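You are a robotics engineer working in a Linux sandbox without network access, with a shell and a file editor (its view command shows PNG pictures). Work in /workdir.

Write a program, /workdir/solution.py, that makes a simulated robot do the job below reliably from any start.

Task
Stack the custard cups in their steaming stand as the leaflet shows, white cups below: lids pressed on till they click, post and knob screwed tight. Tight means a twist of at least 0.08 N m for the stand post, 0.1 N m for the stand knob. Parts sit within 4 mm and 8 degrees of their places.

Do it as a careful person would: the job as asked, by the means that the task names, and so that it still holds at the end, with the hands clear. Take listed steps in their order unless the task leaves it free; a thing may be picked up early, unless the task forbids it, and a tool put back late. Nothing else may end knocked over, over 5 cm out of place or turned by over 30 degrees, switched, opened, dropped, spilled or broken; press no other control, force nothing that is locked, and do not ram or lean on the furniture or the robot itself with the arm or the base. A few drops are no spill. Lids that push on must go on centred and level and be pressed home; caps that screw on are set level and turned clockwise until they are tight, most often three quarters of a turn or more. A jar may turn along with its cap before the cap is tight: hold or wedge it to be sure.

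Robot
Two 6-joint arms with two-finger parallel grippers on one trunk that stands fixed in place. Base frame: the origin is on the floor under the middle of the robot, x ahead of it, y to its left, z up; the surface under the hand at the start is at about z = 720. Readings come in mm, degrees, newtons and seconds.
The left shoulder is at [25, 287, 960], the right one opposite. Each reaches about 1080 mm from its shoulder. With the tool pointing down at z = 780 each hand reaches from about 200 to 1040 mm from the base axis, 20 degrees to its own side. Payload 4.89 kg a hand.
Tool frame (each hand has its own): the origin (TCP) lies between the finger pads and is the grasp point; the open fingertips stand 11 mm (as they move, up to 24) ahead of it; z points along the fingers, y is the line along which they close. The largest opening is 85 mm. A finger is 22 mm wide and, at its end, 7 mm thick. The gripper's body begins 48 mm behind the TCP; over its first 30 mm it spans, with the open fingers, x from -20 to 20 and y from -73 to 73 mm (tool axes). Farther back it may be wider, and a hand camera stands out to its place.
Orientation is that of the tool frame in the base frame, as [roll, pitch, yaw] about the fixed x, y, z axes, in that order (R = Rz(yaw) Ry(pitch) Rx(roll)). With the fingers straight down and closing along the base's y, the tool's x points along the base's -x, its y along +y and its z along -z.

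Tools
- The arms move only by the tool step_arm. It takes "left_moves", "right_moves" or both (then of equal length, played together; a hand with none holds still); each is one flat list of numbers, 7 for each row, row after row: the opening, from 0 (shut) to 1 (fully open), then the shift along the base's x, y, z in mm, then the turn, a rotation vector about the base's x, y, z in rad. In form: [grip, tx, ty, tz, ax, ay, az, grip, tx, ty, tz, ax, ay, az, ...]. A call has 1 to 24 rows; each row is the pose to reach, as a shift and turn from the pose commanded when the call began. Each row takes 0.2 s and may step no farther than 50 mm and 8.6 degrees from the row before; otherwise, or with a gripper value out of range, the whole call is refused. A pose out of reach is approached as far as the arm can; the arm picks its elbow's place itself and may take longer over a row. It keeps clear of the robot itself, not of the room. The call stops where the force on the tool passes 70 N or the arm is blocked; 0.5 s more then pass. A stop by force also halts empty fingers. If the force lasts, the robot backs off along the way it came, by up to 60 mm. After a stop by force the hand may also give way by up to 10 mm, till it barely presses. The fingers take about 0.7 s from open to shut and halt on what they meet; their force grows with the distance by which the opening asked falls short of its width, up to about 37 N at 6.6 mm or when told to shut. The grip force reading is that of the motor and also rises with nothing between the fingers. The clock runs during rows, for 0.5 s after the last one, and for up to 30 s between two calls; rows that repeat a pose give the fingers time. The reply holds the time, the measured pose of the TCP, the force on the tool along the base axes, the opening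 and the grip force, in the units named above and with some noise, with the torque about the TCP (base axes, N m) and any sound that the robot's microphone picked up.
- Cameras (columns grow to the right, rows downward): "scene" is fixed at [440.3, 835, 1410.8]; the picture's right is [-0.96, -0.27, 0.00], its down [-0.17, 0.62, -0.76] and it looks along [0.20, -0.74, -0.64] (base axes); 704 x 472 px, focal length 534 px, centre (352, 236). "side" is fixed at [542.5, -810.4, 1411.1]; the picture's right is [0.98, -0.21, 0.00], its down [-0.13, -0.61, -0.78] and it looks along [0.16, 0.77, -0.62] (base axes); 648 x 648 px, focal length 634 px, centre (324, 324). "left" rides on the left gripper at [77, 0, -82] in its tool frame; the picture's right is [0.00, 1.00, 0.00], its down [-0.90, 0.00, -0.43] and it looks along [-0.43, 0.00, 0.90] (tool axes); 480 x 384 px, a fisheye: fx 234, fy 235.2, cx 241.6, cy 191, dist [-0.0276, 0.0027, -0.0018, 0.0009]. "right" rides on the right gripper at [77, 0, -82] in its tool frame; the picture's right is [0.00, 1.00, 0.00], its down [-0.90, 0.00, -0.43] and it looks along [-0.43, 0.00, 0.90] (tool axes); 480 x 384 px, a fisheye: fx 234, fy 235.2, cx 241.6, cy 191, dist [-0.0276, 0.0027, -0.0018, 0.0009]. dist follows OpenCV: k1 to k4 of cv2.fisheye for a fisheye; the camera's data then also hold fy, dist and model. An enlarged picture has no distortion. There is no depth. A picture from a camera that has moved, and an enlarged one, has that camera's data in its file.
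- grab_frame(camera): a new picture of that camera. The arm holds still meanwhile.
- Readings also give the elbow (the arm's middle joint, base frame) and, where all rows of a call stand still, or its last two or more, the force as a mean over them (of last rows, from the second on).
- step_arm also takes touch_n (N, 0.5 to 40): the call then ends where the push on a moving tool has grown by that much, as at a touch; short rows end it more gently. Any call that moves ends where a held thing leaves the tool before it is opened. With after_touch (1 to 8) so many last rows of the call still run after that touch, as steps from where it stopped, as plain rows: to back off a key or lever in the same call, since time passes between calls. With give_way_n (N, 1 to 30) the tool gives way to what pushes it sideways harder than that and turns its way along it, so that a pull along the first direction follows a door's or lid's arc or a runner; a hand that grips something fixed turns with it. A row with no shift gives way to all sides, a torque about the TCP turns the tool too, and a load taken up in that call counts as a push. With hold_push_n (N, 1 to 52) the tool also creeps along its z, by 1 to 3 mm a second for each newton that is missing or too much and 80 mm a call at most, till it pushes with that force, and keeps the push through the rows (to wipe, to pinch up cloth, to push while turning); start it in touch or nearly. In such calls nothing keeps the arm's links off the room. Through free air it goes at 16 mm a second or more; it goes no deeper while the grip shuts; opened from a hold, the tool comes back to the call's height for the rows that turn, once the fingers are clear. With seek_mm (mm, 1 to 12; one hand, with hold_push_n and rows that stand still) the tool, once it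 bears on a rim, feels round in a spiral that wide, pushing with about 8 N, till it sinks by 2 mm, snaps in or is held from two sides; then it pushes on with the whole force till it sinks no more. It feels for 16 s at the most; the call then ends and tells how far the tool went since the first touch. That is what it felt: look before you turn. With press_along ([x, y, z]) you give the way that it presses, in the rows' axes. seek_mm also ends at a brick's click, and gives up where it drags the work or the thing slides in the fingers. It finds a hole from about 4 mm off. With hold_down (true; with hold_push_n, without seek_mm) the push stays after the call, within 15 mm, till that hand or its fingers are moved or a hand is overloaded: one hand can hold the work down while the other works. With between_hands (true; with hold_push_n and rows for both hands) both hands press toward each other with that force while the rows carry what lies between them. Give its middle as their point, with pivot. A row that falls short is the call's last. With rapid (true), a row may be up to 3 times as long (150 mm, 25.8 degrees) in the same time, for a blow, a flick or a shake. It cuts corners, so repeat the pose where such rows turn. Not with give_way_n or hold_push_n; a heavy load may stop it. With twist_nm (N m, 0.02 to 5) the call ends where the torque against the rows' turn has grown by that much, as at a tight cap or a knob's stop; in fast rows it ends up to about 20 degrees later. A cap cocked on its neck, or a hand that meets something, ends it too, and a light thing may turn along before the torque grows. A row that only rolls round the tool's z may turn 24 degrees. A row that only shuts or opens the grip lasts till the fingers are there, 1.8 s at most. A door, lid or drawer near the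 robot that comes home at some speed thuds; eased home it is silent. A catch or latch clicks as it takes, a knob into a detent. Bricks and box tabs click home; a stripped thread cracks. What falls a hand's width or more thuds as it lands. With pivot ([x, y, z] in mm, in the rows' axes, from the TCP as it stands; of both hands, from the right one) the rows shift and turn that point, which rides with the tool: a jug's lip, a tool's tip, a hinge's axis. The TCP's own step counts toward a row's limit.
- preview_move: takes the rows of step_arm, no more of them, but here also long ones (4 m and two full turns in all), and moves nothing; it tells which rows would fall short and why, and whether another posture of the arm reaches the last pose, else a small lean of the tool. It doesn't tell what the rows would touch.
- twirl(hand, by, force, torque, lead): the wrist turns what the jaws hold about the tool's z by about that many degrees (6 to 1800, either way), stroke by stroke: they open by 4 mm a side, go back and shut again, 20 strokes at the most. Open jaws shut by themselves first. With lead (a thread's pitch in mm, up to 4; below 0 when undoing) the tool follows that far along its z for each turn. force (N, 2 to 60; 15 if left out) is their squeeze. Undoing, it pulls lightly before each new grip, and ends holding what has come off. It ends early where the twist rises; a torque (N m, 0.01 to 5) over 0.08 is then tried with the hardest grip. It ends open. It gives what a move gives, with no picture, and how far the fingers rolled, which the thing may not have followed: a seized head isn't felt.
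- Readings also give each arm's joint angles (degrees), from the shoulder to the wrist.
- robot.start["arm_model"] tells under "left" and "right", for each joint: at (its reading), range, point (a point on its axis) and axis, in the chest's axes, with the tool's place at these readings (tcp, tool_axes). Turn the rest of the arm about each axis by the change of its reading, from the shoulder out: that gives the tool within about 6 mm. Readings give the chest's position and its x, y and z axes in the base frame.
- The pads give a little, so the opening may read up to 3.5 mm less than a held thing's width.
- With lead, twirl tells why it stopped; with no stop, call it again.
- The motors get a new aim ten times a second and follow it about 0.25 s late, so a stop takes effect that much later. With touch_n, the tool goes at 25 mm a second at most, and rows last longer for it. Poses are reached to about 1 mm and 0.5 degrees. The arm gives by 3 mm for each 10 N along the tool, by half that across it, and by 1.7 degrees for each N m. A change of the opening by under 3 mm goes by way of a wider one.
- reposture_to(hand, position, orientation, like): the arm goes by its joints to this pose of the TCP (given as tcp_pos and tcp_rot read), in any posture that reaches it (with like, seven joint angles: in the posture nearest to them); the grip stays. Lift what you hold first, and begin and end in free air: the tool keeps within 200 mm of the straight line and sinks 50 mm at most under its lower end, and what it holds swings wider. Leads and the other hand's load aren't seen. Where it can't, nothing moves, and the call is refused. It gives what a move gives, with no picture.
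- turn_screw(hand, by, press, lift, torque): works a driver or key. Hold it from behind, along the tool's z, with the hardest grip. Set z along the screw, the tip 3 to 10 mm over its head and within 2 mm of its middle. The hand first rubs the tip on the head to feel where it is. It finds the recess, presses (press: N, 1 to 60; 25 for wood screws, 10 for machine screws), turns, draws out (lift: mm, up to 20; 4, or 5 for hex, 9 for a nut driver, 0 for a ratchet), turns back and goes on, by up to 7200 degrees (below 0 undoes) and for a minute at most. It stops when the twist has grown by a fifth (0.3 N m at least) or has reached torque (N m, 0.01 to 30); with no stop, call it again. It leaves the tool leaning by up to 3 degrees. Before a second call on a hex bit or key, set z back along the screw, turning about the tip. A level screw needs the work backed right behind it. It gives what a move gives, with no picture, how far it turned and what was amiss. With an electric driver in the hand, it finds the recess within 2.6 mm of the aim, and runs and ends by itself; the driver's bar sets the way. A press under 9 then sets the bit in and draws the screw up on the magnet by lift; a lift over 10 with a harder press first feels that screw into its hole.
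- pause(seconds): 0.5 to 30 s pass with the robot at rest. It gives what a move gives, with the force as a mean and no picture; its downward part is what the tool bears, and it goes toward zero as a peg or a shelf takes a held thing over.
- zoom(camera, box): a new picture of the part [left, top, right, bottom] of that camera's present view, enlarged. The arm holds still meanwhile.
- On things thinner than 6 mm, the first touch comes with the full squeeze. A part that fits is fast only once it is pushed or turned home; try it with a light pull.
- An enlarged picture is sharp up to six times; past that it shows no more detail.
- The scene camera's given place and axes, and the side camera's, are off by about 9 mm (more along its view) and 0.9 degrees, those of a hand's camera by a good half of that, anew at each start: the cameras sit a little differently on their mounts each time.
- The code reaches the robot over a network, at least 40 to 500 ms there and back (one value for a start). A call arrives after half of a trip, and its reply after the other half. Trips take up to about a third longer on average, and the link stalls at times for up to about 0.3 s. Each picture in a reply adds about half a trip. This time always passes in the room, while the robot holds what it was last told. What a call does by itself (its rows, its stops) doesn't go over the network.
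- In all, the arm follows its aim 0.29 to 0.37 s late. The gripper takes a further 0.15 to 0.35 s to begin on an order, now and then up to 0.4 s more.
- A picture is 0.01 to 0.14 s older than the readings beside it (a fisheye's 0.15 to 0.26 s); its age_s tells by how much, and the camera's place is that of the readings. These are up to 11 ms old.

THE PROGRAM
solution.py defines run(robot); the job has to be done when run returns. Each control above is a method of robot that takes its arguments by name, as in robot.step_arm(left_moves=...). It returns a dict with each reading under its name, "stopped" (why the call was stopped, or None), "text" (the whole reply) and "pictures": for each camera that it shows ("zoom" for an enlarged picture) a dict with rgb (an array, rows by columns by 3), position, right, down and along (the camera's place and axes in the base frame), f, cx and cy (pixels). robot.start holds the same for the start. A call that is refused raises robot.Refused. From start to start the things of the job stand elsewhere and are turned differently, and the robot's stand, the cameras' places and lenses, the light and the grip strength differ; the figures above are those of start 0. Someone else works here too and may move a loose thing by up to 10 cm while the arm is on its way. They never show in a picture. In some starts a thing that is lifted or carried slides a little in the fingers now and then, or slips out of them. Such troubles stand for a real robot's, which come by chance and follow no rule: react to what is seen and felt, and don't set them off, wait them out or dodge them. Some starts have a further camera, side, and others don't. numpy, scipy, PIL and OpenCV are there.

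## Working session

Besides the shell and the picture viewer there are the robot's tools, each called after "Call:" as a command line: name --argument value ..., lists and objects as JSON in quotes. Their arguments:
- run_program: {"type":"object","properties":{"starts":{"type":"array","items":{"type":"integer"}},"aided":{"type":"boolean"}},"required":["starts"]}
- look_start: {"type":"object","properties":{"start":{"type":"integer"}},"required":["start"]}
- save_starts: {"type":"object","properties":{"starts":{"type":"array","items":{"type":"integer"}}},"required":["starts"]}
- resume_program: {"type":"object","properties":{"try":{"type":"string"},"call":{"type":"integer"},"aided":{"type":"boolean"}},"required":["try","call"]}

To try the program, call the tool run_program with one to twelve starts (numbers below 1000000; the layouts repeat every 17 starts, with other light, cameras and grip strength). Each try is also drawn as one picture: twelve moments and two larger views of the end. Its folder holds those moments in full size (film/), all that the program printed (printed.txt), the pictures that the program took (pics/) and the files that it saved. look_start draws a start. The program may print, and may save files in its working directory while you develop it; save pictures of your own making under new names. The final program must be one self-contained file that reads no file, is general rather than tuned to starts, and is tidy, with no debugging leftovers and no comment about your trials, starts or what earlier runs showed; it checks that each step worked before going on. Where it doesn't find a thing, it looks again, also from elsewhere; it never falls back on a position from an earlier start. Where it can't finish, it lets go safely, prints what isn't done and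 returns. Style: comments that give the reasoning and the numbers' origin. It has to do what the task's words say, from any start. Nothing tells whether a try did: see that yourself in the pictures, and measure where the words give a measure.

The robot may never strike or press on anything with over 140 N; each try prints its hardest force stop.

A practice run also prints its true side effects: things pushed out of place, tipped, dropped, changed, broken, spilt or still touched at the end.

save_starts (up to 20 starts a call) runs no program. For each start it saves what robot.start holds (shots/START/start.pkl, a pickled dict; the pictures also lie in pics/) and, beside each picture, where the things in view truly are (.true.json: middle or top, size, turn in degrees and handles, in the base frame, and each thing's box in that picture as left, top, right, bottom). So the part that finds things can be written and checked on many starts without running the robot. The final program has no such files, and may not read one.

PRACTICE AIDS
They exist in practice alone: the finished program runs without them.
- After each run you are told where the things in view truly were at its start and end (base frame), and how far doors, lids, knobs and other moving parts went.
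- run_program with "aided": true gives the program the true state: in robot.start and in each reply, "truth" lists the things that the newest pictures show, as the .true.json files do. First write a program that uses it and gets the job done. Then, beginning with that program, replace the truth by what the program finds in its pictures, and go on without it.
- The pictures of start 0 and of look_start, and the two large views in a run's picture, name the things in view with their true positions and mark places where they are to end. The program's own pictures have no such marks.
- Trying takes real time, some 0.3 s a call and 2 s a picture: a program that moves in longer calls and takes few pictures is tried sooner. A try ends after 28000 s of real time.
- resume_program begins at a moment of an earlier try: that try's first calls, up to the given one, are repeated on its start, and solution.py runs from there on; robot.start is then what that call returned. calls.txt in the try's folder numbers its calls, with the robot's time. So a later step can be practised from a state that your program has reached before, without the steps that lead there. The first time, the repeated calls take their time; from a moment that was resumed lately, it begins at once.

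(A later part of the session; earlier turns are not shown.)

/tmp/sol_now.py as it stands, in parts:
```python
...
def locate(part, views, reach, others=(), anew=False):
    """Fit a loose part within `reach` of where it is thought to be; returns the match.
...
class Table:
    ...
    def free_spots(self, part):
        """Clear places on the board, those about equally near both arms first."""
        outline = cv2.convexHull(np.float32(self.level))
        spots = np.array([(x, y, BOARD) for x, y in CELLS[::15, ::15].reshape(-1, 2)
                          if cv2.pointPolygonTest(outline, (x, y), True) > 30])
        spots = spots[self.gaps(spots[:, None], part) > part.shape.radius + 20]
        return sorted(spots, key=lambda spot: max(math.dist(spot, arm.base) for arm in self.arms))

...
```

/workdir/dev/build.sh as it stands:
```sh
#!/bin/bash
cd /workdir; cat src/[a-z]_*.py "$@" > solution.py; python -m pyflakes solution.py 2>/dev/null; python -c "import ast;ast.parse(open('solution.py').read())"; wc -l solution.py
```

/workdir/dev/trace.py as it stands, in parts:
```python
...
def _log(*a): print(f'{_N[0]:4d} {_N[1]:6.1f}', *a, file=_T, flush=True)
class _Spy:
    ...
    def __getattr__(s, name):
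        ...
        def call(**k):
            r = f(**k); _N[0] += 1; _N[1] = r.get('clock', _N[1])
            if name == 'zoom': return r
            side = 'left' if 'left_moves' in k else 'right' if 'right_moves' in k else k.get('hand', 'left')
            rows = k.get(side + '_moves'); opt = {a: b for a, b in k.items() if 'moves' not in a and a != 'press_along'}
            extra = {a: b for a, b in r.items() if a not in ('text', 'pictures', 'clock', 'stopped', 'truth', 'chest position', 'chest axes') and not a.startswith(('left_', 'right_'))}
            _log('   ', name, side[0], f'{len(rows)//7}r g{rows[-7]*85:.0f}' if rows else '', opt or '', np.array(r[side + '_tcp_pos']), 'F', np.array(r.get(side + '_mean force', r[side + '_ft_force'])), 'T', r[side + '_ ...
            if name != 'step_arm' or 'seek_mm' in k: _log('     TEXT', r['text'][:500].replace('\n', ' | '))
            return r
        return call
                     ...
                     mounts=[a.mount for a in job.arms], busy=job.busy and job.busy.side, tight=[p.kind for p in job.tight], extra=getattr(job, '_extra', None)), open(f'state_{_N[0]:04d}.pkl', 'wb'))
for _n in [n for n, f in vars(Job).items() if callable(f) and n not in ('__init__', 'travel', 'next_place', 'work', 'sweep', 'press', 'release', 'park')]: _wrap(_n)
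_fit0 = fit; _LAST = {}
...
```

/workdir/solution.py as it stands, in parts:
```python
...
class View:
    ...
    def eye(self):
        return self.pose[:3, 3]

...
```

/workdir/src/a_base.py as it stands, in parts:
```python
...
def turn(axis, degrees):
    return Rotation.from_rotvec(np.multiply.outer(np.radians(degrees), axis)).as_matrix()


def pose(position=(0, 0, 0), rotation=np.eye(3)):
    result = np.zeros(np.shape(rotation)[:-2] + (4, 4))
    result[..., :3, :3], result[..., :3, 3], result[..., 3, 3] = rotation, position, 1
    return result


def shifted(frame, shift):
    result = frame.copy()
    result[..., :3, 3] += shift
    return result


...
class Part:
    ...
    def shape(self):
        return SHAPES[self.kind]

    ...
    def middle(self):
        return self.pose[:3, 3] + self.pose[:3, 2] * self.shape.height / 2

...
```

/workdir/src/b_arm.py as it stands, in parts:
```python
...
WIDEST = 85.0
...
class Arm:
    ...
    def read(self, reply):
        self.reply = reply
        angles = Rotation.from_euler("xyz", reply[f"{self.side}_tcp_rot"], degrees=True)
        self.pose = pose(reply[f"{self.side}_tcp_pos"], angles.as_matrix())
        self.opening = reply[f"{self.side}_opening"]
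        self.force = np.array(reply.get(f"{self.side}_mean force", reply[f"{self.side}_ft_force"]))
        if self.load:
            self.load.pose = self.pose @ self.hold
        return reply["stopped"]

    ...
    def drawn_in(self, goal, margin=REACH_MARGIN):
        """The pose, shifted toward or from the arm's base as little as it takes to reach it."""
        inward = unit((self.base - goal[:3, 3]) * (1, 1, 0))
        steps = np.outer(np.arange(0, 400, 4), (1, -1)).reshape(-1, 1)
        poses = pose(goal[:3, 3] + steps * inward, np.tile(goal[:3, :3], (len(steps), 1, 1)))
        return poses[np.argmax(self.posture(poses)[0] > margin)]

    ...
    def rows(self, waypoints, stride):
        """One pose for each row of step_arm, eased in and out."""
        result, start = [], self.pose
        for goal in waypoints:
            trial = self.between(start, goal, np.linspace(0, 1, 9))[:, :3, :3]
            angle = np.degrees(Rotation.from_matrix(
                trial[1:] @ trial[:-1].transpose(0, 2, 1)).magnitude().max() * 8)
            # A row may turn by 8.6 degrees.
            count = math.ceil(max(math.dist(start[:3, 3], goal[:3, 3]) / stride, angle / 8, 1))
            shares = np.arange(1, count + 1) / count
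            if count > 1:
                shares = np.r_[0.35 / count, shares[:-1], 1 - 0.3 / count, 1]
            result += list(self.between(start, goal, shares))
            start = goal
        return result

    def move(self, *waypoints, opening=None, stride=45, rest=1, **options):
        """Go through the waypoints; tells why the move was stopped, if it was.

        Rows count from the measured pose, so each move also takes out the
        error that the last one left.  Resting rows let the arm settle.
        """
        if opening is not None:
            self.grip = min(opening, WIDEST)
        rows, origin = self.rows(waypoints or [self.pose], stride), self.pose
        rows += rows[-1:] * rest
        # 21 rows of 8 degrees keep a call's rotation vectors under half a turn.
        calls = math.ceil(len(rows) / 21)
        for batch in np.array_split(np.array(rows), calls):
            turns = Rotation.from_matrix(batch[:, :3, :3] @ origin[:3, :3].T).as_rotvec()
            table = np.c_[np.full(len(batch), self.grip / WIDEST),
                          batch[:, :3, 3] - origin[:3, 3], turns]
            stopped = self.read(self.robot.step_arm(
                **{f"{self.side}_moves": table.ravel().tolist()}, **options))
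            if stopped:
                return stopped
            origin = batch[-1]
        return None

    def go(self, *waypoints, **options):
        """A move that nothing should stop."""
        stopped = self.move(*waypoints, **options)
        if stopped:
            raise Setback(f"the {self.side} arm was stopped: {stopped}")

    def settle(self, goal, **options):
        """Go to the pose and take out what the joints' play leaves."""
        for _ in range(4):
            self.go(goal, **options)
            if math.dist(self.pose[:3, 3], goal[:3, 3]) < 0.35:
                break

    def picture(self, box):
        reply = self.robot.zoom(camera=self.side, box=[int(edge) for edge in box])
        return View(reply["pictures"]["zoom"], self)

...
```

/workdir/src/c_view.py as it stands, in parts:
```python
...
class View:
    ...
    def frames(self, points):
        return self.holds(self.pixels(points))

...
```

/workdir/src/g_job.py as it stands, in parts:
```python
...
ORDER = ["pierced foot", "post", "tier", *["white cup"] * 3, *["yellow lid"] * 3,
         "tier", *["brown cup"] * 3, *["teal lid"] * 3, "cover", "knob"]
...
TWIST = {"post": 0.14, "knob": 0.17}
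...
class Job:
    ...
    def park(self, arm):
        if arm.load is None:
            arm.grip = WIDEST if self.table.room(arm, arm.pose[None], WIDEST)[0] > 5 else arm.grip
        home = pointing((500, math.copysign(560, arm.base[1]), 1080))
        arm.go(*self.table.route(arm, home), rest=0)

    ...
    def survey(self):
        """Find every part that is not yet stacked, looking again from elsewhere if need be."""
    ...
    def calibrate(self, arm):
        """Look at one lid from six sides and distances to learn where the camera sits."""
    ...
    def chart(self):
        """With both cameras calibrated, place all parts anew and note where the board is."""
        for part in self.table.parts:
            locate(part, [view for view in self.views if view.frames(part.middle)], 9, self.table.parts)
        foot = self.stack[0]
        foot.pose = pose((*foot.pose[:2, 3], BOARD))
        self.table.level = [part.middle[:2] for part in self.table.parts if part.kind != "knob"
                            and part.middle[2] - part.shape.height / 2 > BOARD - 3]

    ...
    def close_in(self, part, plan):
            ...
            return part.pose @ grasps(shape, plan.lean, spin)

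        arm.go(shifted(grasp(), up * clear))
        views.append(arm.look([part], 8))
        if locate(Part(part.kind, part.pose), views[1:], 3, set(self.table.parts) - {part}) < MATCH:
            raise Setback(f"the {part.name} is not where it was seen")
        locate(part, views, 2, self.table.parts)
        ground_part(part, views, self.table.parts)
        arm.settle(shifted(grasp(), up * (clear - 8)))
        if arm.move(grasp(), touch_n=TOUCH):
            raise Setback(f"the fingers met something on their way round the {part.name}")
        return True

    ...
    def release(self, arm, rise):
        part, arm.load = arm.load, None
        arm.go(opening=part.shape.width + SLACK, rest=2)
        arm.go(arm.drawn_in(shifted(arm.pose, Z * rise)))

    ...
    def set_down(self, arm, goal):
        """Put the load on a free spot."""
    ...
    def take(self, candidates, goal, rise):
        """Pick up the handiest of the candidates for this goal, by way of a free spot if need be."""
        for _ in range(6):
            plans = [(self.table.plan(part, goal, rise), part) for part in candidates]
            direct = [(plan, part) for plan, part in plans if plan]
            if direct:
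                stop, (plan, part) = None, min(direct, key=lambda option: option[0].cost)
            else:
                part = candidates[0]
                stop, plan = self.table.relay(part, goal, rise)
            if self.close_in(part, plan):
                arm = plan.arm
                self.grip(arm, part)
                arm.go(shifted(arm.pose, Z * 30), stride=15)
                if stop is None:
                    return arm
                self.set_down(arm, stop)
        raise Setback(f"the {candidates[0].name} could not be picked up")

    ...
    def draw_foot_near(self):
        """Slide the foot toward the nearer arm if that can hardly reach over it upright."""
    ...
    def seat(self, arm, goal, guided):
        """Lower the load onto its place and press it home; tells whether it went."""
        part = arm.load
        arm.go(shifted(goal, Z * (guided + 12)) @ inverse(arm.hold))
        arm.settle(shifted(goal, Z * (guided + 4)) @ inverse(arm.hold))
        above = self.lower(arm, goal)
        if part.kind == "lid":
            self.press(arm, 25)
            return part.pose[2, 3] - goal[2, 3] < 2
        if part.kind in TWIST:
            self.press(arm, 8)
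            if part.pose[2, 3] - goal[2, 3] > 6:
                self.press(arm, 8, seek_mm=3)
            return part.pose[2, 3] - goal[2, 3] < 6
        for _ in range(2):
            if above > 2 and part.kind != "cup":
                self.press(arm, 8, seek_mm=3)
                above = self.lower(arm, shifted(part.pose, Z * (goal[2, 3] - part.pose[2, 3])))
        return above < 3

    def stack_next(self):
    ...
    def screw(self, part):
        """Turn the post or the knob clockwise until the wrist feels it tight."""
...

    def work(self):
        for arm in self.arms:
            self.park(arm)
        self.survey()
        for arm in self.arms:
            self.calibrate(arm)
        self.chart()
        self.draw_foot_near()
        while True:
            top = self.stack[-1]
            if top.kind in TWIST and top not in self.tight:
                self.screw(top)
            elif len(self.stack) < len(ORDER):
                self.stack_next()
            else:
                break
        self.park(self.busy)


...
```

View /tmp/a.png

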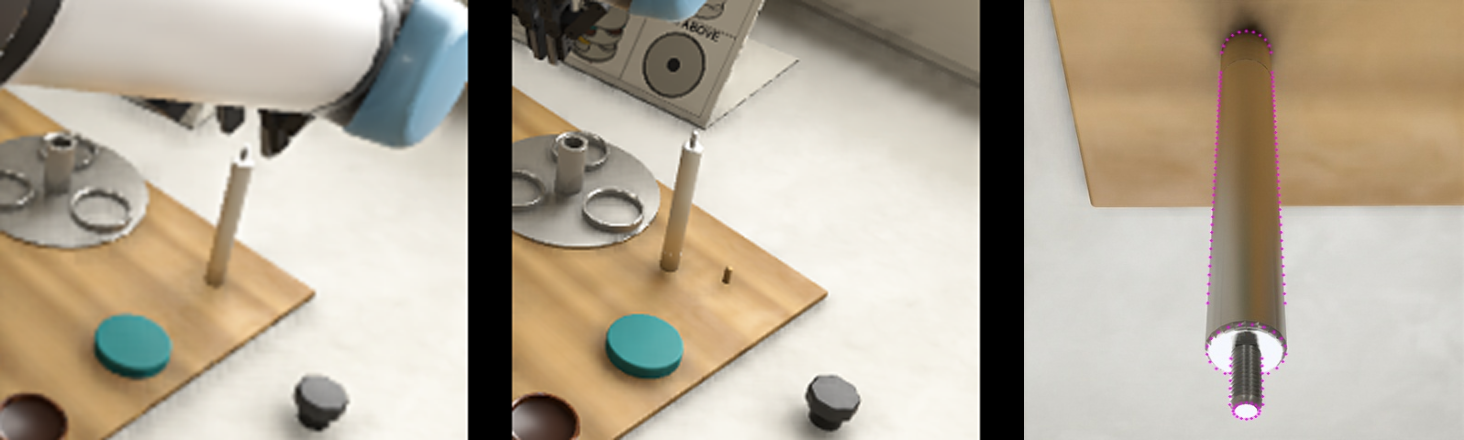

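```bash
cd /workdir && cat > dev/e5.py <<'EOF'
import numpy as np
np.set_printoptions(precision=2, suppress=True, linewidth=200)
def run(robot):
    f=open('log.txt','w')
    C=np.array(robot.start['left_tcp_pos'],float)
    def go(d,rest=1,n=1,tag='',**k):
        nonlocal C
        d=np.array(d,float); rows=[]
        for i in list(range(1,n+1))+[n]*rest: rows+=[1.0,*(d*i/n),0,0,0]
        r=robot.step_arm(left_moves=rows,**k); C=C+d
        print(tag,d,'err',np.array(r['left_tcp_pos'])-C,r['left_tcp_rot'],r['left_joint angles'],r['clock'],file=f)
    def wait():
        r=robot.pause(seconds=1.0); print('   wait err',np.array(r['left_tcp_pos'])-C,r['left_tcp_rot'],file=f)
    go(np.array([800,140,960])-C,n=10); wait()
    for ax in (1,0):
        e=np.eye(3)[ax]
        for s in (1,-1,1):
            for i in range(5): go(e*0.5*s)
            wait()
    for i in range(4): go((0,0,0))
    for i in range(5): go((0,0,-3))
    wait()
    for d in ((0,10,0),(0,-10,0),(0,10,0),(0,-10,0),(10,0,0),(-10,0,0),(10,0,0),(-10,0,0),(0,0,-20),(0,0,20),(0,0,-20),(0,0,20)):
        go(d); wait()
    for i in range(3):
        go((0,0,-20),touch_n=4,tag='touch'); go((0,0,20))
EOF
cp dev/e5.py solution.py
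```

```text
(no output)
```

Call:
run_program --starts '[1]'

```text
start 1: the program ran to its end; ended at 109 s after 78 calls; force stops 0; side effects: none; picture: runs/010_start1/film.png
truly, at the start (base frame, mm): stand foot middle [828.0, 140.0, 742.0], turned -90.0 degrees; cup tier middle [833.0, 348.0, 756.0], turned -90.0 degrees; vanilla custard cup middle [687.0, 288.0, 749.0], turned 113.0 degrees; vanilla custard cup middle [690.0, 213.0, 749.0], turned -90.0 degrees; vanilla custard cup middle [690.0, 121.0, 749.0], turned -90.0 degrees; cup tier middle [848.0, -59.0, 756.0], turned 5.0 degrees; chocolate custard cup middle [690.0, -1.0, 749.0], turned -90.0 degrees; chocolate custard cup middle [690.0, -93.0, 749.0], turned -90.0 degrees; chocolate custard cup middle [614.0, -270.0, 749.0], turned -120.0 degrees; drip cover middle [660.0, 475.0, 737.0], turned -90.0 degrees; stand post middle [868.0, -230.0, 799.0], turned -90.0 degrees; cup lid middle [606.0, 305.0, 734.0], turned -90.0 degrees; cup lid middle [606.0, 213.0, 734.0], turned -90.0 degrees; cup lid middle [601.0, 87.0, 734.0], turned -112.0 degrees; cup lid middle [752.0, -243.0, 734.0], turned 98.0 degrees; cup lid middle [605.0, -55.0, 734.0], turned 105.0 degrees
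truly, at the end (base frame, mm): stand foot middle [828.0, 140.0, 742.0], turned -90.0 degrees; cup tier middle [833.0, 348.0, 756.0], turned -90.0 degrees; vanilla custard cup middle [687.0, 288.0, 749.0], turned 113.0 degrees; vanilla custard cup middle [690.0, 213.0, 749.0], turned -90.0 degrees; vanilla custard cup middle [690.0, 121.0, 749.0], turned -90.0 degrees; cup tier middle [848.0, -59.0, 756.0], turned 5.0 degrees; chocolate custard cup middle [690.0, -1.0, 749.0], turned -90.0 degrees; chocolate custard cup middle [690.0, -93.0, 749.0], turned -90.0 degrees; chocolate custard cup middle [614.0, -270.0, 749.0], turned -120.0 degrees; drip cover middle [660.0, 475.0, 737.0], turned -90.0 degrees; stand post middle [868.0, -230.0, 799.0], turned -90.0 degrees; cup lid middle [606.0, 305.0, 734.0], turned -90.0 degrees; cup lid middle [606.0, 213.0, 734.0], turned -90.0 degrees; cup lid middle [601.0, 87.0, 734.0], turned -112.0 degrees; cup lid middle [752.0, -243.0, 734.0], turned 98.0 degrees; cup lid middle [605.0, -55.0, 734.0], turned 105.0 degrees
```

```bash
cd /workdir && cat runs/010_start1/log.txt
```

```text
 [202.  -98.4 -83.2] err [-1.  -1.6  0. ] [180.0, 0.0, -179.9] [11.1, 43.6, 0.0, 56.1, 99.6, 90.0, 11.2] 3.0
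   wait err [-1.1 -1.4  0.2] [180.0, 0.0, -179.9]
 [0.  0.5 0. ] err [-0.4 -1.   0.1] [180.0, 0.0, -179.9] [11.0, 43.6, 0.0, 56.1, 99.7, 90.0, 11.1] 6.1
 [0.  0.5 0. ] err [-0.6 -0.4  0.1] [180.0, 0.0, -179.9] [10.9, 43.5, 0.0, 56.3, 99.8, 90.0, 11.0] 7.3
 [0.  0.5 0. ] err [0.  0.1 0.1] [180.0, 0.0, -179.9] [10.9, 43.5, 0.0, 56.2, 99.7, 90.0, 10.9] 8.5
 [0.  0.5 0. ] err [ 0.  -0.5  0.1] [180.0, 0.0, -179.9] [10.9, 43.5, 0.0, 56.2, 99.7, 90.0, 10.9] 9.7
 [0.  0.5 0. ] err [ 0.  -1.   0.1] [180.0, 0.0, -179.9] [10.9, 43.5, 0.0, 56.2, 99.7, 90.0, 10.9] 10.9
   wait err [ 0.  -1.   0.1] [180.0, 0.0, -179.9]
 [-0.  -0.5 -0. ] err [ 0.  -0.5  0.1] [180.0, 0.0, -179.9] [10.9, 43.5, 0.0, 56.2, 99.7, 90.0, 10.9] 13.8
 [-0.  -0.5 -0. ] err [ 0.6 -0.5  0.1] [180.0, 0.0, -179.9] [10.9, 43.7, 0.0, 55.9, 99.6, 90.0, 10.9] 15.0
 [-0.  -0.5 -0. ] err [ 0.1 -1.1  0.2] [180.0, 0.0, -179.9] [11.0, 43.6, 0.0, 56.0, 99.6, 90.0, 11.0] 16.2
 [-0.  -0.5 -0. ] err [ 0.1 -0.5  0.2] [180.0, 0.0, -179.9] [11.0, 43.6, 0.0, 56.0, 99.6, 90.0, 11.0] 17.4
 [-0.  -0.5 -0. ] err [ 0.9 -0.6  0.1] [180.0, 0.0, -179.9] [11.0, 43.8, 0.0, 55.7, 99.5, 90.0, 11.0] 18.6
   wait err [ 0.9 -0.6  0.1] [180.0, 0.0, -179.9]
 [0.  0.5 0. ] err [ 0.1 -0.3  0.2] [180.0, 0.0, -179.9] [11.0, 43.6, 0.0, 56.0, 99.6, 90.0, 11.0] 21.5
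 [0.  0.5 0. ] err [ 0.1 -0.9  0.1] [180.0, 0.0, -179.9] [11.0, 43.6, 0.0, 56.0, 99.6, 90.0, 11.0] 22.7
 [0.  0.5 0. ] err [-0.6 -0.5  0.2] [180.0, 0.0, -179.9] [10.9, 43.5, 0.0, 56.3, 99.8, 90.0, 11.0] 23.9
 [0.  0.5 0. ] err [-0.1 -0.4  0.2] [180.0, 0.0, -179.9] [10.9, 43.5, 0.0, 56.2, 99.7, 90.0, 10.9] 25.1
 [0.  0.5 0. ] err [-0.1 -1.   0.3] [180.0, 0.0, -179.9] [10.9, 43.5, 0.0, 56.2, 99.7, 90.0, 10.9] 26.3
   wait err [-0.1 -1.   0.3] [180.0, 0.0, -179.9]
 [0.5 0.  0. ] err [ 0.1 -0.2  0.3] [180.0, 0.0, -179.9] [10.8, 43.6, 0.0, 56.1, 99.7, 90.0, 10.8] 29.2
 [0.5 0.  0. ] err [-0.4 -0.2  0.4] [180.0, 0.0, -179.9] [10.8, 43.6, 0.0, 56.1, 99.7, 90.0, 10.9] 30.4
 [0.5 0.  0. ] err [-0.9 -0.2  0.3] [180.0, 0.0, -179.9] [10.8, 43.6, 0.0, 56.1, 99.7, 90.0, 10.9] 31.6
 [0.5 0.  0. ] err [0.2 0.  0.1] [180.0, 0.0, -179.9] [10.8, 43.8, 0.0, 55.7, 99.5, 90.0, 10.8] 32.9
 [0.5 0.  0. ] err [-0.3 -0.1  0.2] [180.0, 0.0, -179.9] [10.8, 43.8, 0.0, 55.7, 99.5, 90.0, 10.8] 34.0
   wait err [-0.3 -0.1  0.1] [180.0, 0.0, -179.9]
 [-0.5 -0.  -0. ] err [ 0.2 -0.1  0.1] [180.0, 0.0, -179.9] [10.8, 43.8, 0.0, 55.8, 99.5, 90.0, 10.8] 37.0
 [-0.5 -0.  -0. ] err [-0.3 -1.   0.2] [180.0, 0.0, -179.9] [10.8, 43.7, 0.0, 55.8, 99.6, 90.0, 10.9] 38.2
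 [-0.5 -0.  -0. ] err [ 0.2 -0.9  0.1] [180.0, 0.0, -179.9] [10.8, 43.7, 0.0, 55.8, 99.6, 90.0, 10.9] 39.4
 [-0.5 -0.  -0. ] err [0.2 0.  0.2] [180.0, 0.0, -179.9] [10.8, 43.6, 0.0, 56.1, 99.7, 90.0, 10.9] 40.6
 [-0.5 -0.  -0. ] err [0.7 0.  0.1] [180.0, 0.0, -179.9] [10.8, 43.6, 0.0, 56.1, 99.7, 90.0, 10.9] 41.9
   wait err [0.7 0.  0.1] [180.0, 0.0, -179.9]
 [0.5 0.  0. ] err [ 0.5 -1.  -0.1] [180.0, 0.0, -179.9] [10.8, 43.7, 0.0, 55.8, 99.6, 90.0, 10.9] 44.8
 [0.5 0.  0. ] err [ 0.1 -0.9 -0.1] [180.0, 0.0, -179.9] [10.8, 43.7, 0.0, 55.8, 99.6, 90.0, 10.9] 46.0
 [0.5 0.  0. ] err [-0.4 -0.9 -0.1] [180.0, 0.0, -179.9] [10.8, 43.7, 0.0, 55.8, 99.6, 90.0, 10.9] 47.2
 [0.5 0.  0. ] err [ 0.5 -0.5  0.1] [180.0, 0.0, -179.9] [10.8, 43.9, 0.0, 55.5, 99.4, 90.0, 10.9] 48.4
 [0.5 0.  0. ] err [ 0.1 -0.5  0.2] [180.0, 0.0, -179.9] [10.8, 43.9, 0.0, 55.5, 99.4, 90.0, 10.9] 49.6
   wait err [ 0.1 -0.5  0.1] [180.0, 0.0, -179.9]
 [0. 0. 0.] err [ 0.1 -0.5  0.1] [180.0, 0.0, -179.9] [10.8, 43.9, 0.0, 55.5, 99.4, 90.0, 10.9] 52.6
 [0. 0. 0.] err [ 0.1 -0.5  0.1] [180.0, 0.0, -179.9] [10.8, 43.9, 0.0, 55.5, 99.4, 90.0, 10.9] 53.8
 [0. 0. 0.] err [ 0.1 -0.5  0.1] [180.0, 0.0, -179.9] [10.8, 43.9, 0.0, 55.5, 99.4, 90.0, 10.9] 55.0
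 [0. 0. 0.] err [ 0.1 -0.5  0.1] [180.0, 0.0, -179.9] [10.8, 43.9, 0.0, 55.5, 99.4, 90.0, 10.9] 56.2
 [ 0.  0. -3.] err [ 0.3 -0.6 -0.1] [180.0, 0.0, -179.9] [10.8, 44.0, 0.0, 55.8, 99.8, 90.0, 10.9] 57.4
 [ 0.  0. -3.] err [-0.1 -0.6 -0.1] [180.0, 0.0, -179.9] [10.8, 44.1, 0.0, 56.1, 100.2, 90.0, 10.9] 58.6
 [ 0.  0. -3.] err [ 0.1 -0.5  0. ] [180.0, 0.0, -179.9] [10.8, 44.2, 0.0, 56.4, 100.6, 90.0, 10.9] 59.8
 [ 0.  0. -3.] err [ 0.3 -0.4  0. ] [180.0, 0.0, -179.9] [10.8, 44.3, 0.0, 56.6, 100.9, 90.0, 10.9] 61.1
 [ 0.  0. -3.] err [ 0.1 -0.8  0.3] [180.0, 0.0, -179.9] [10.8, 44.4, 0.0, 56.9, 101.3, 90.0, 10.9] 62.4
   wait err [ 0.1 -0.8  0.3] [180.0, 0.0, -179.9]
 [ 0. 10.  0.] err [ 0.4 -1.1  0. ] [180.0, 0.0, -179.9] [10.1, 43.9, 0.0, 57.8, 101.7, 90.0, 10.1] 65.3
   wait err [ 0.4 -1.1 -0.1] [180.0, 0.0, -179.9]
 [  0. -10.   0.] err [ 0.4 -1.   0.2] [180.0, 0.0, -179.9] [10.8, 44.4, 0.0, 56.9, 101.3, 90.0, 10.9] 68.2
   wait err [ 0.4 -0.9  0.3] [180.0, 0.0, -179.9]
 [ 0. 10.  0.] err [ 0.4 -0.8  0.2] [180.0, 0.0, -179.9] [10.1, 43.8, 0.0, 57.8, 101.7, 90.0, 10.1] 71.2
   wait err [ 0.4 -0.9  0.1] [180.0, 0.0, -179.9]
 [  0. -10.   0.] err [ 0.  -0.6  0.2] [180.0, 0.0, -179.9] [10.8, 44.3, 0.0, 57.0, 101.3, 90.0, 10.9] 74.1
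   wait err [ 0.  -0.6  0.2] [180.0, 0.0, -179.9]
 [10.  0.  0.] err [-0.7 -0.9  1.1] [180.0, 0.0, -179.9] [10.7, 45.8, 0.0, 54.3, 100.1, 90.0, 10.7] 77.0
   wait err [-0.7 -0.9  1.1] [180.0, 0.0, -179.9]
 [-10.   0.   0.] err [-1.  -1.4  0.1] [180.0, 0.0, -179.9] [10.9, 44.2, 0.0, 57.2, 101.4, 90.0, 10.9] 80.0
   wait err [-0.9 -1.4 -0.1] [180.0, 0.0, -179.9]
 [10.  0.  0.] err [-1.1 -0.4 -0.5] [180.0, 0.0, -179.9] [10.7, 45.7, 0.0, 54.6, 100.3, 90.0, 10.7] 83.0
   wait err [-1.1 -0.5 -0.5] [180.0, 0.0, -179.9]
 [-10.   0.   0.] err [-1.  -0.4 -0.2] [180.0, 0.0, -179.9] [10.8, 44.2, 0.0, 57.3, 101.5, 90.0, 10.9] 86.0
   wait err [-0.9 -0.3 -0.2] [180.0, 0.0, -179.9]
 [  0.   0. -20.] err [-2.1 -0.7  0.6] [180.0, 0.0, -179.9] [10.8, 44.7, 0.0, 59.2, 103.9, 90.0, 10.9] 88.9
   wait err [-2.1 -0.6  0.7] [180.0, 0.0, -179.9]
 [ 0.  0. 20.] err [-1.9 -2.3 -0.2] [180.0, 0.0, -179.9] [10.9, 44.2, 0.0, 57.3, 101.5, 90.0, 11.0] 91.9
   wait err [-1.9 -2.2 -0.2] [180.0, 0.0, -179.9]
 [  0.   0. -20.] err [-0.5 -1.  -0.9] [180.0, 0.0, -179.9] [10.8, 45.0, 0.0, 58.9, 103.9, 90.0, 10.9] 94.8
   wait err [-0.4 -1.  -1. ] [180.0, 0.0, -179.9]
 [ 0.  0. 20.] err [-1.1 -1.9 -1.1] [180.0, 0.0, -179.9] [10.9, 44.3, 0.0, 57.3, 101.6, 90.0, 10.9] 97.7
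   wait err [-1.1 -1.8 -1.2] [180.0, 0.0, -179.9]
touch [  0.   0. -20.] err [-0.3 -0.9  0. ] [180.0, 0.0, -179.9] [10.8, 45.0, 0.0, 58.8, 103.8, 90.0, 10.9] 101.2
 [ 0.  0. 20.] err [-0.4 -0.8  0.1] [180.0, 0.0, -179.9] [10.8, 44.3, 0.0, 57.1, 101.4, 90.0, 10.9] 102.5
touch [  0.   0. -20.] err [-0.1 -0.8 -0.1] [180.0, 0.0, -179.9] [10.8, 45.0, 0.0, 58.8, 103.8, 90.0, 10.9] 104.2
 [ 0.  0. 20.] err [-0.7 -1.6 -0.1] [180.0, 0.0, -179.9] [10.9, 44.3, 0.0, 57.1, 101.4, 90.0, 10.9] 105.5
touch [  0.   0. -20.] err [-0.4 -0.3 -0.1] [180.0, 0.0, -179.9] [10.8, 44.9, 0.0, 58.9, 103.9, 90.0, 10.8] 107.2
 [ 0.  0. 20.] err [-0.5 -0.1 -0.4] [180.0, 0.0, -179.9] [10.8, 44.2, 0.0, 57.2, 101.5, 90.0, 10.8] 108.5
```

```bash
cd /workdir && python - <<'EOF'
import re
p='src/b_arm.py'; s=open(p).read()
s=s.replace('''        self.pose = pose(reply[f"{self.side}_tcp_pos"], angles.as_matrix())
''','''        self.pose = self.aim = pose(reply[f"{self.side}_tcp_pos"], angles.as_matrix())
''')
s=s.replace('''        result, start = [], self.pose
''','''        result, start = [], self.aim
''')
old=s[s.index('    def move(self'):s.index('    def go(self')]
new='''    def move(self, *waypoints, opening=None, stride=45, rest=1, **options):
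        """Go through the waypoints; tells why the move was stopped, if it was."""
        if opening is not None:
            self.grip = min(opening, WIDEST)
        rows = self.rows(waypoints or [self.aim], stride)
        rows += rows[-1:] * rest
        # 21 rows of 8 degrees keep a call's rotation vectors under half a turn.
        for batch in np.array_split(np.array(rows), math.ceil(len(rows) / 21)):
            turns = Rotation.from_matrix(batch[:, :3, :3] @ self.aim[:3, :3].T).as_rotvec()
            table = np.c_[np.full(len(batch), self.grip / WIDEST),
                          batch[:, :3, 3] - self.aim[:3, 3], turns]
            stopped = self.read(self.robot.step_arm(
                **{f"{self.side}_moves": table.ravel().tolist()}, **options))
            if stopped:
                return stopped
            # Rows count from the commanded pose, which is not reported.  The joints
            # stick and slip by about 1 mm round it, so a small miss is mostly chance.
            miss = (self.pose - batch[-1])[:3, 3]
            if np.linalg.norm(miss) < 3 and "hold_push_n" not in options:
                self.aim = shifted(self.pose, -0.7 * miss)
        return None

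'''
s=s.replace(old,new)
old=s[s.index('    def settle(self'):s.index('    def picture(self')]
s=s.replace(old,'')
open(p,'w').write(s)

p='src/g_job.py'; s=open(p).read()
s=s.replace('arm.settle(','arm.go(')
s=s.replace("arm.go(shifted(arm.pose, Z * 30), stride=15)","arm.go(shifted(arm.aim, Z * 30), stride=15)")
s=s.replace("arm.go(arm.drawn_in(shifted(arm.pose, Z * rise)))","arm.go(arm.drawn_in(shifted(arm.aim, Z * rise)))")
s=s.replace("        arm.go(tool)\n        for _ in range(2):","        for _ in range(2):")
old=s[s.index('    def work(self'):]
new='''    def recover(self):
        arm = self.busy
        if arm.load and abs(arm.opening - arm.load.shape.width) < 4:
            arm.go(arm.drawn_in(shifted(arm.pose, Z * 40)), stride=15)
            self.set_down(arm, pose(self.table.free_spots(arm.load)[0]))
        else:
            arm.load = None
            arm.go(opening=arm.opening + 10, rest=2)
            arm.go(arm.drawn_in(shifted(arm.pose, Z * 60)))

    def proceed(self):
        self.survey()
        for arm in self.arms:
            if not arm.calibrated:
                self.calibrate(arm)
        self.chart()
        if len(self.stack) == 1:
            self.draw_foot_near()
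        while True:
            top = self.stack[-1]
            if top.kind in TWIST and top not in self.tight:
                self.screw(top)
            elif len(self.stack) < len(ORDER):
                self.stack_next()
            else:
                break

    def work(self):
        for arm in self.arms:
            self.park(arm)
        for _ in range(4):
            try:
                self.proceed()
                break
            except Setback as setback:
                print(f"setback at {len(self.stack)}: {setback}"[:150])
                self.recover()
        self.park(self.busy)


def run(robot):
    Job(robot).work()
'''
s=s.replace(old,new)
s=s.replace('''        for part in self.table.parts:
            locate(part, [view for view in self.views if view.frames(part.middle)], 9, self.table.parts)
        foot = self.stack[0]
''','''        for part in self.table.loose + self.stack[:len(self.stack) == 1]:
            locate(part, [view for view in self.views if view.frames(part.middle)], 9, self.table.parts)
        foot = self.stack[0]
''')
s=s.replace('''        self.table.level = [part.middle[:2] for part in self.table.parts''','''        self.table.level += [part.middle[:2] for part in self.table.parts''')
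open(p,'w').write(s)

p='dev/trace.py'; s=open(p).read()
s=s.replace("not a.startswith(('left_', 'right_'))","not a.startswith(('left_', 'right_', 'left j', 'right j'))")
s=s.replace("if name != 'step_arm' or 'seek_mm' in k: _log('     TEXT', r['text'][:500].replace('\\n', ' | '))","if name != 'step_arm' or 'hold_push_n' in k: _log('     TEXT', ' | '.join(l for l in r['text'].split('\\n') if not l.startswith(('left', 'right', 'chest', 'clock')))[:500])")
s=s.replace("'sweep', 'press', 'release', 'park')","'sweep', 'press', 'release', 'park', 'proceed')")
open(p,'w').write(s)
EOF
dev/build.sh dev/trace.py
```

```text
1411 solution.py
```

Call:
run_program --starts '[1,17,5]'

```text
start 1: the program ran to its end; ended at 685 s after 280 calls; force stops 0; side effects: none; picture: runs/011_start1/film.png
truly, at the start (base frame, mm): stand foot middle [828.0, 140.0, 742.0], turned -90.0 degrees; cup tier middle [833.0, 348.0, 756.0], turned -90.0 degrees; vanilla custard cup middle [687.0, 288.0, 749.0], turned 113.0 degrees; vanilla custard cup middle [690.0, 213.0, 749.0], turned -90.0 degrees; vanilla custard cup middle [690.0, 121.0, 749.0], turned -90.0 degrees; cup tier middle [848.0, -59.0, 756.0], turned 5.0 degrees; chocolate custard cup middle [690.0, -1.0, 749.0], turned -90.0 degrees; chocolate custard cup middle [690.0, -93.0, 749.0], turned -90.0 degrees; chocolate custard cup middle [614.0, -270.0, 749.0], turned -120.0 degrees; drip cover middle [660.0, 475.0, 737.0], turned -90.0 degrees; stand post middle [868.0, -230.0, 799.0], turned -90.0 degrees; cup lid middle [606.0, 305.0, 734.0], turned -90.0 degrees; cup lid middle [606.0, 213.0, 734.0], turned -90.0 degrees; cup lid middle [601.0, 87.0, 734.0], turned -112.0 degrees; cup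 lid middle [752.0, -243.0, 734.0], turned 98.0 degrees; cup lid middle [605.0, -55.0, 734.0], turned 105.0 degrees
truly, at the end (base frame, mm): stand foot middle [827.0, 139.0, 742.0], turned -90.0 degrees; cup tier middle [833.0, 348.0, 756.0], turned -90.0 degrees; vanilla custard cup middle [687.0, 288.0, 749.0], turned 113.0 degrees; vanilla custard cup middle [690.0, 213.0, 749.0], turned -90.0 degrees; vanilla custard cup middle [680.0, 78.0, 749.0], turned -109.0 degrees; cup tier middle [828.0, 139.0, 772.0], turned 10.0 degrees; chocolate custard cup middle [690.0, -1.0, 749.0], turned -90.0 degrees; chocolate custard cup middle [690.0, -93.0, 749.0], turned -90.0 degrees; chocolate custard cup middle [614.0, -270.0, 749.0], turned -120.0 degrees; drip cover middle [660.0, 475.0, 737.0], turned -90.0 degrees; stand post middle [827.0, 139.0, 816.0], turned -53.0 degrees; cup lid middle [606.0, 305.0, 734.0], turned -90.0 degrees; cup lid middle [606.0, 213.0, 734.0], turned -90.0 degrees; cup lid middle [601.0, 87.0, 734.0], turned -112.0 degrees; cup lid middle [752.0, -243.0, 734.0], turned 98.0 degrees; cup lid middle [605.0, -55.0, 734.0], turned 105.0 degrees
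setback at 3: the white cup would not go into its place
setback at 3: the white cup would not go into its place
setback at 3: the white cup would not go into its place
setback at 3: the white cup would not go into its place
stacked 3 cpu 99

start 17: the program ran to its end; ended at 592 s after 206 calls; force stops 0; side effects: none; picture: runs/011_start17/film.png
truly, at the start (base frame, mm): stand foot middle [830.0, 53.0, 742.0], turned -91.0 degrees; cup tier middle [840.0, 261.0, 756.0], turned -91.0 degrees; vanilla custard cup middle [826.0, 400.0, 749.0], turned -70.0 degrees; vanilla custard cup middle [694.0, 129.0, 749.0], turned -91.0 degrees; vanilla custard cup middle [604.0, -3.0, 749.0], turned 101.0 degrees; cup tier middle [831.0, -155.0, 756.0], turned -91.0 degrees; chocolate custard cup middle [674.0, -98.0, 749.0], turned -3.0 degrees; chocolate custard cup middle [835.0, -387.0, 747.0], turned -125.0 degrees; chocolate custard cup middle [676.0, -391.0, 746.0], turned 133.0 degrees; drip cover middle [669.0, 391.0, 737.0], turned -91.0 degrees; stand post middle [863.0, -318.0, 799.0], turned -91.0 degrees; cup lid middle [602.0, 252.0, 734.0], turned -120.0 degrees; cup lid middle [586.0, 135.0, 734.0], turned 117.0 degrees; cup lid middle [698.0, 245.0, 734.0], turned 113.0 degrees; cup lid middle [590.0, -97.0, 734.0], turned 166.0 degrees; cup lid middle [604.0, -176.0, 734.0], turned -91.0 degrees
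truly, at the end (base frame, mm): stand foot middle [831.0, 54.0, 742.0], turned -90.0 degrees; cup tier middle [830.0, 54.0, 772.0], turned -97.0 degrees; vanilla custard cup middle [681.0, -10.0, 749.0], turned -100.0 degrees; vanilla custard cup middle [651.0, 79.0, 749.0], turned -100.0 degrees; vanilla custard cup middle [604.0, -3.0, 749.0], turned 101.0 degrees; cup tier middle [831.0, -155.0, 756.0], turned -91.0 degrees; chocolate custard cup middle [674.0, -98.0, 749.0], turned -3.0 degrees; chocolate custard cup middle [835.0, -388.0, 747.0], turned -125.0 degrees; chocolate custard cup middle [676.0, -391.0, 746.0], turned 133.0 degrees; drip cover middle [669.0, 391.0, 737.0], turned -91.0 degrees; stand post middle [831.0, 54.0, 816.0], turned -65.0 degrees; cup lid middle [602.0, 252.0, 734.0], turned -120.0 degrees; cup lid middle [586.0, 135.0, 734.0], turned 117.0 degrees; cup lid middle [698.0, 245.0, 734.0], turned 113.0 degrees; cup lid middle [590.0, -97.0, 734.0], turned 166.0 degrees; cup lid middle [604.0, -176.0, 734.0], turned -91.0 degrees
setback at 3: the white cup would not go into its place
setback at 3: the left hand has no clear way
setback at 3: the left hand has no clear way
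setback at 3: the left hand has no clear way
stacked 3 cpu 92

start 5: the program ran to its end; ended at 612 s after 242 calls; force stops 0; side effects: none; picture: runs/011_start5/film.png
truly, at the start (base frame, mm): stand foot middle [878.0, 140.0, 742.0], turned -90.0 degrees; cup tier middle [880.0, 446.0, 756.0], turned -89.0 degrees; vanilla custard cup middle [740.0, 305.0, 749.0], turned -90.0 degrees; vanilla custard cup middle [740.0, 213.0, 749.0], turned -90.0 degrees; vanilla custard cup middle [740.0, 121.0, 749.0], turned -90.0 degrees; cup tier middle [883.0, -68.0, 756.0], turned -90.0 degrees; chocolate custard cup middle [727.0, 15.0, 749.0], turned -107.0 degrees; chocolate custard cup middle [918.0, -336.0, 741.0], turned 48.0 degrees; chocolate custard cup middle [974.0, -203.0, 749.0], turned 1.0 degrees; drip cover middle [671.0, 457.0, 737.0], turned -65.0 degrees; stand post middle [918.0, -230.0, 799.0], turned -90.0 degrees; cup lid middle [656.0, 305.0, 734.0], turned -90.0 degrees; cup lid middle [656.0, 213.0, 734.0], turned -90.0 degrees; cup lid middle [656.0, 121.0, 734.0], turned -90.0 degrees; cup lid middle [639.0, 33.0, 734.0], turned -5.0 degrees; cup lid middle [656.0, -93.0, 734.0], turned -90.0 degrees
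truly, at the end (base frame, mm): stand foot middle [878.0, 140.0, 742.0], turned -91.0 degrees; cup tier middle [878.0, 141.0, 772.0], turned -105.0 degrees; vanilla custard cup middle [741.0, 110.0, 749.0], turned -70.0 degrees; vanilla custard cup middle [740.0, 213.0, 749.0], turned -90.0 degrees; vanilla custard cup middle [740.0, -70.0, 749.0], turned -110.0 degrees; cup tier middle [883.0, -68.0, 756.0], turned -90.0 degrees; chocolate custard cup middle [727.0, 15.0, 749.0], turned -107.0 degrees; chocolate custard cup middle [918.0, -336.0, 741.0], turned 48.0 degrees; chocolate custard cup middle [974.0, -203.0, 749.0], turned 1.0 degrees; drip cover middle [671.0, 457.0, 737.0], turned -65.0 degrees; stand post middle [878.0, 140.0, 816.0], turned -57.0 degrees; cup lid middle [656.0, 305.0, 734.0], turned -90.0 degrees; cup lid middle [656.0, 213.0, 734.0], turned -90.0 degrees; cup lid middle [656.0, 121.0, 734.0], turned -90.0 degrees; cup lid middle [639.0, 33.0, 734.0], turned -5.0 degrees; cup lid middle [656.0, -93.0, 734.0], turned -90.0 degrees
setback at 3: the white cup is not where it was seen
setback at 3: the white cup would not go into its place
setback at 3: the white cup would not go into its place
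setback at 3: the white cup would not go into its place
stacked 3 cpu 97
```

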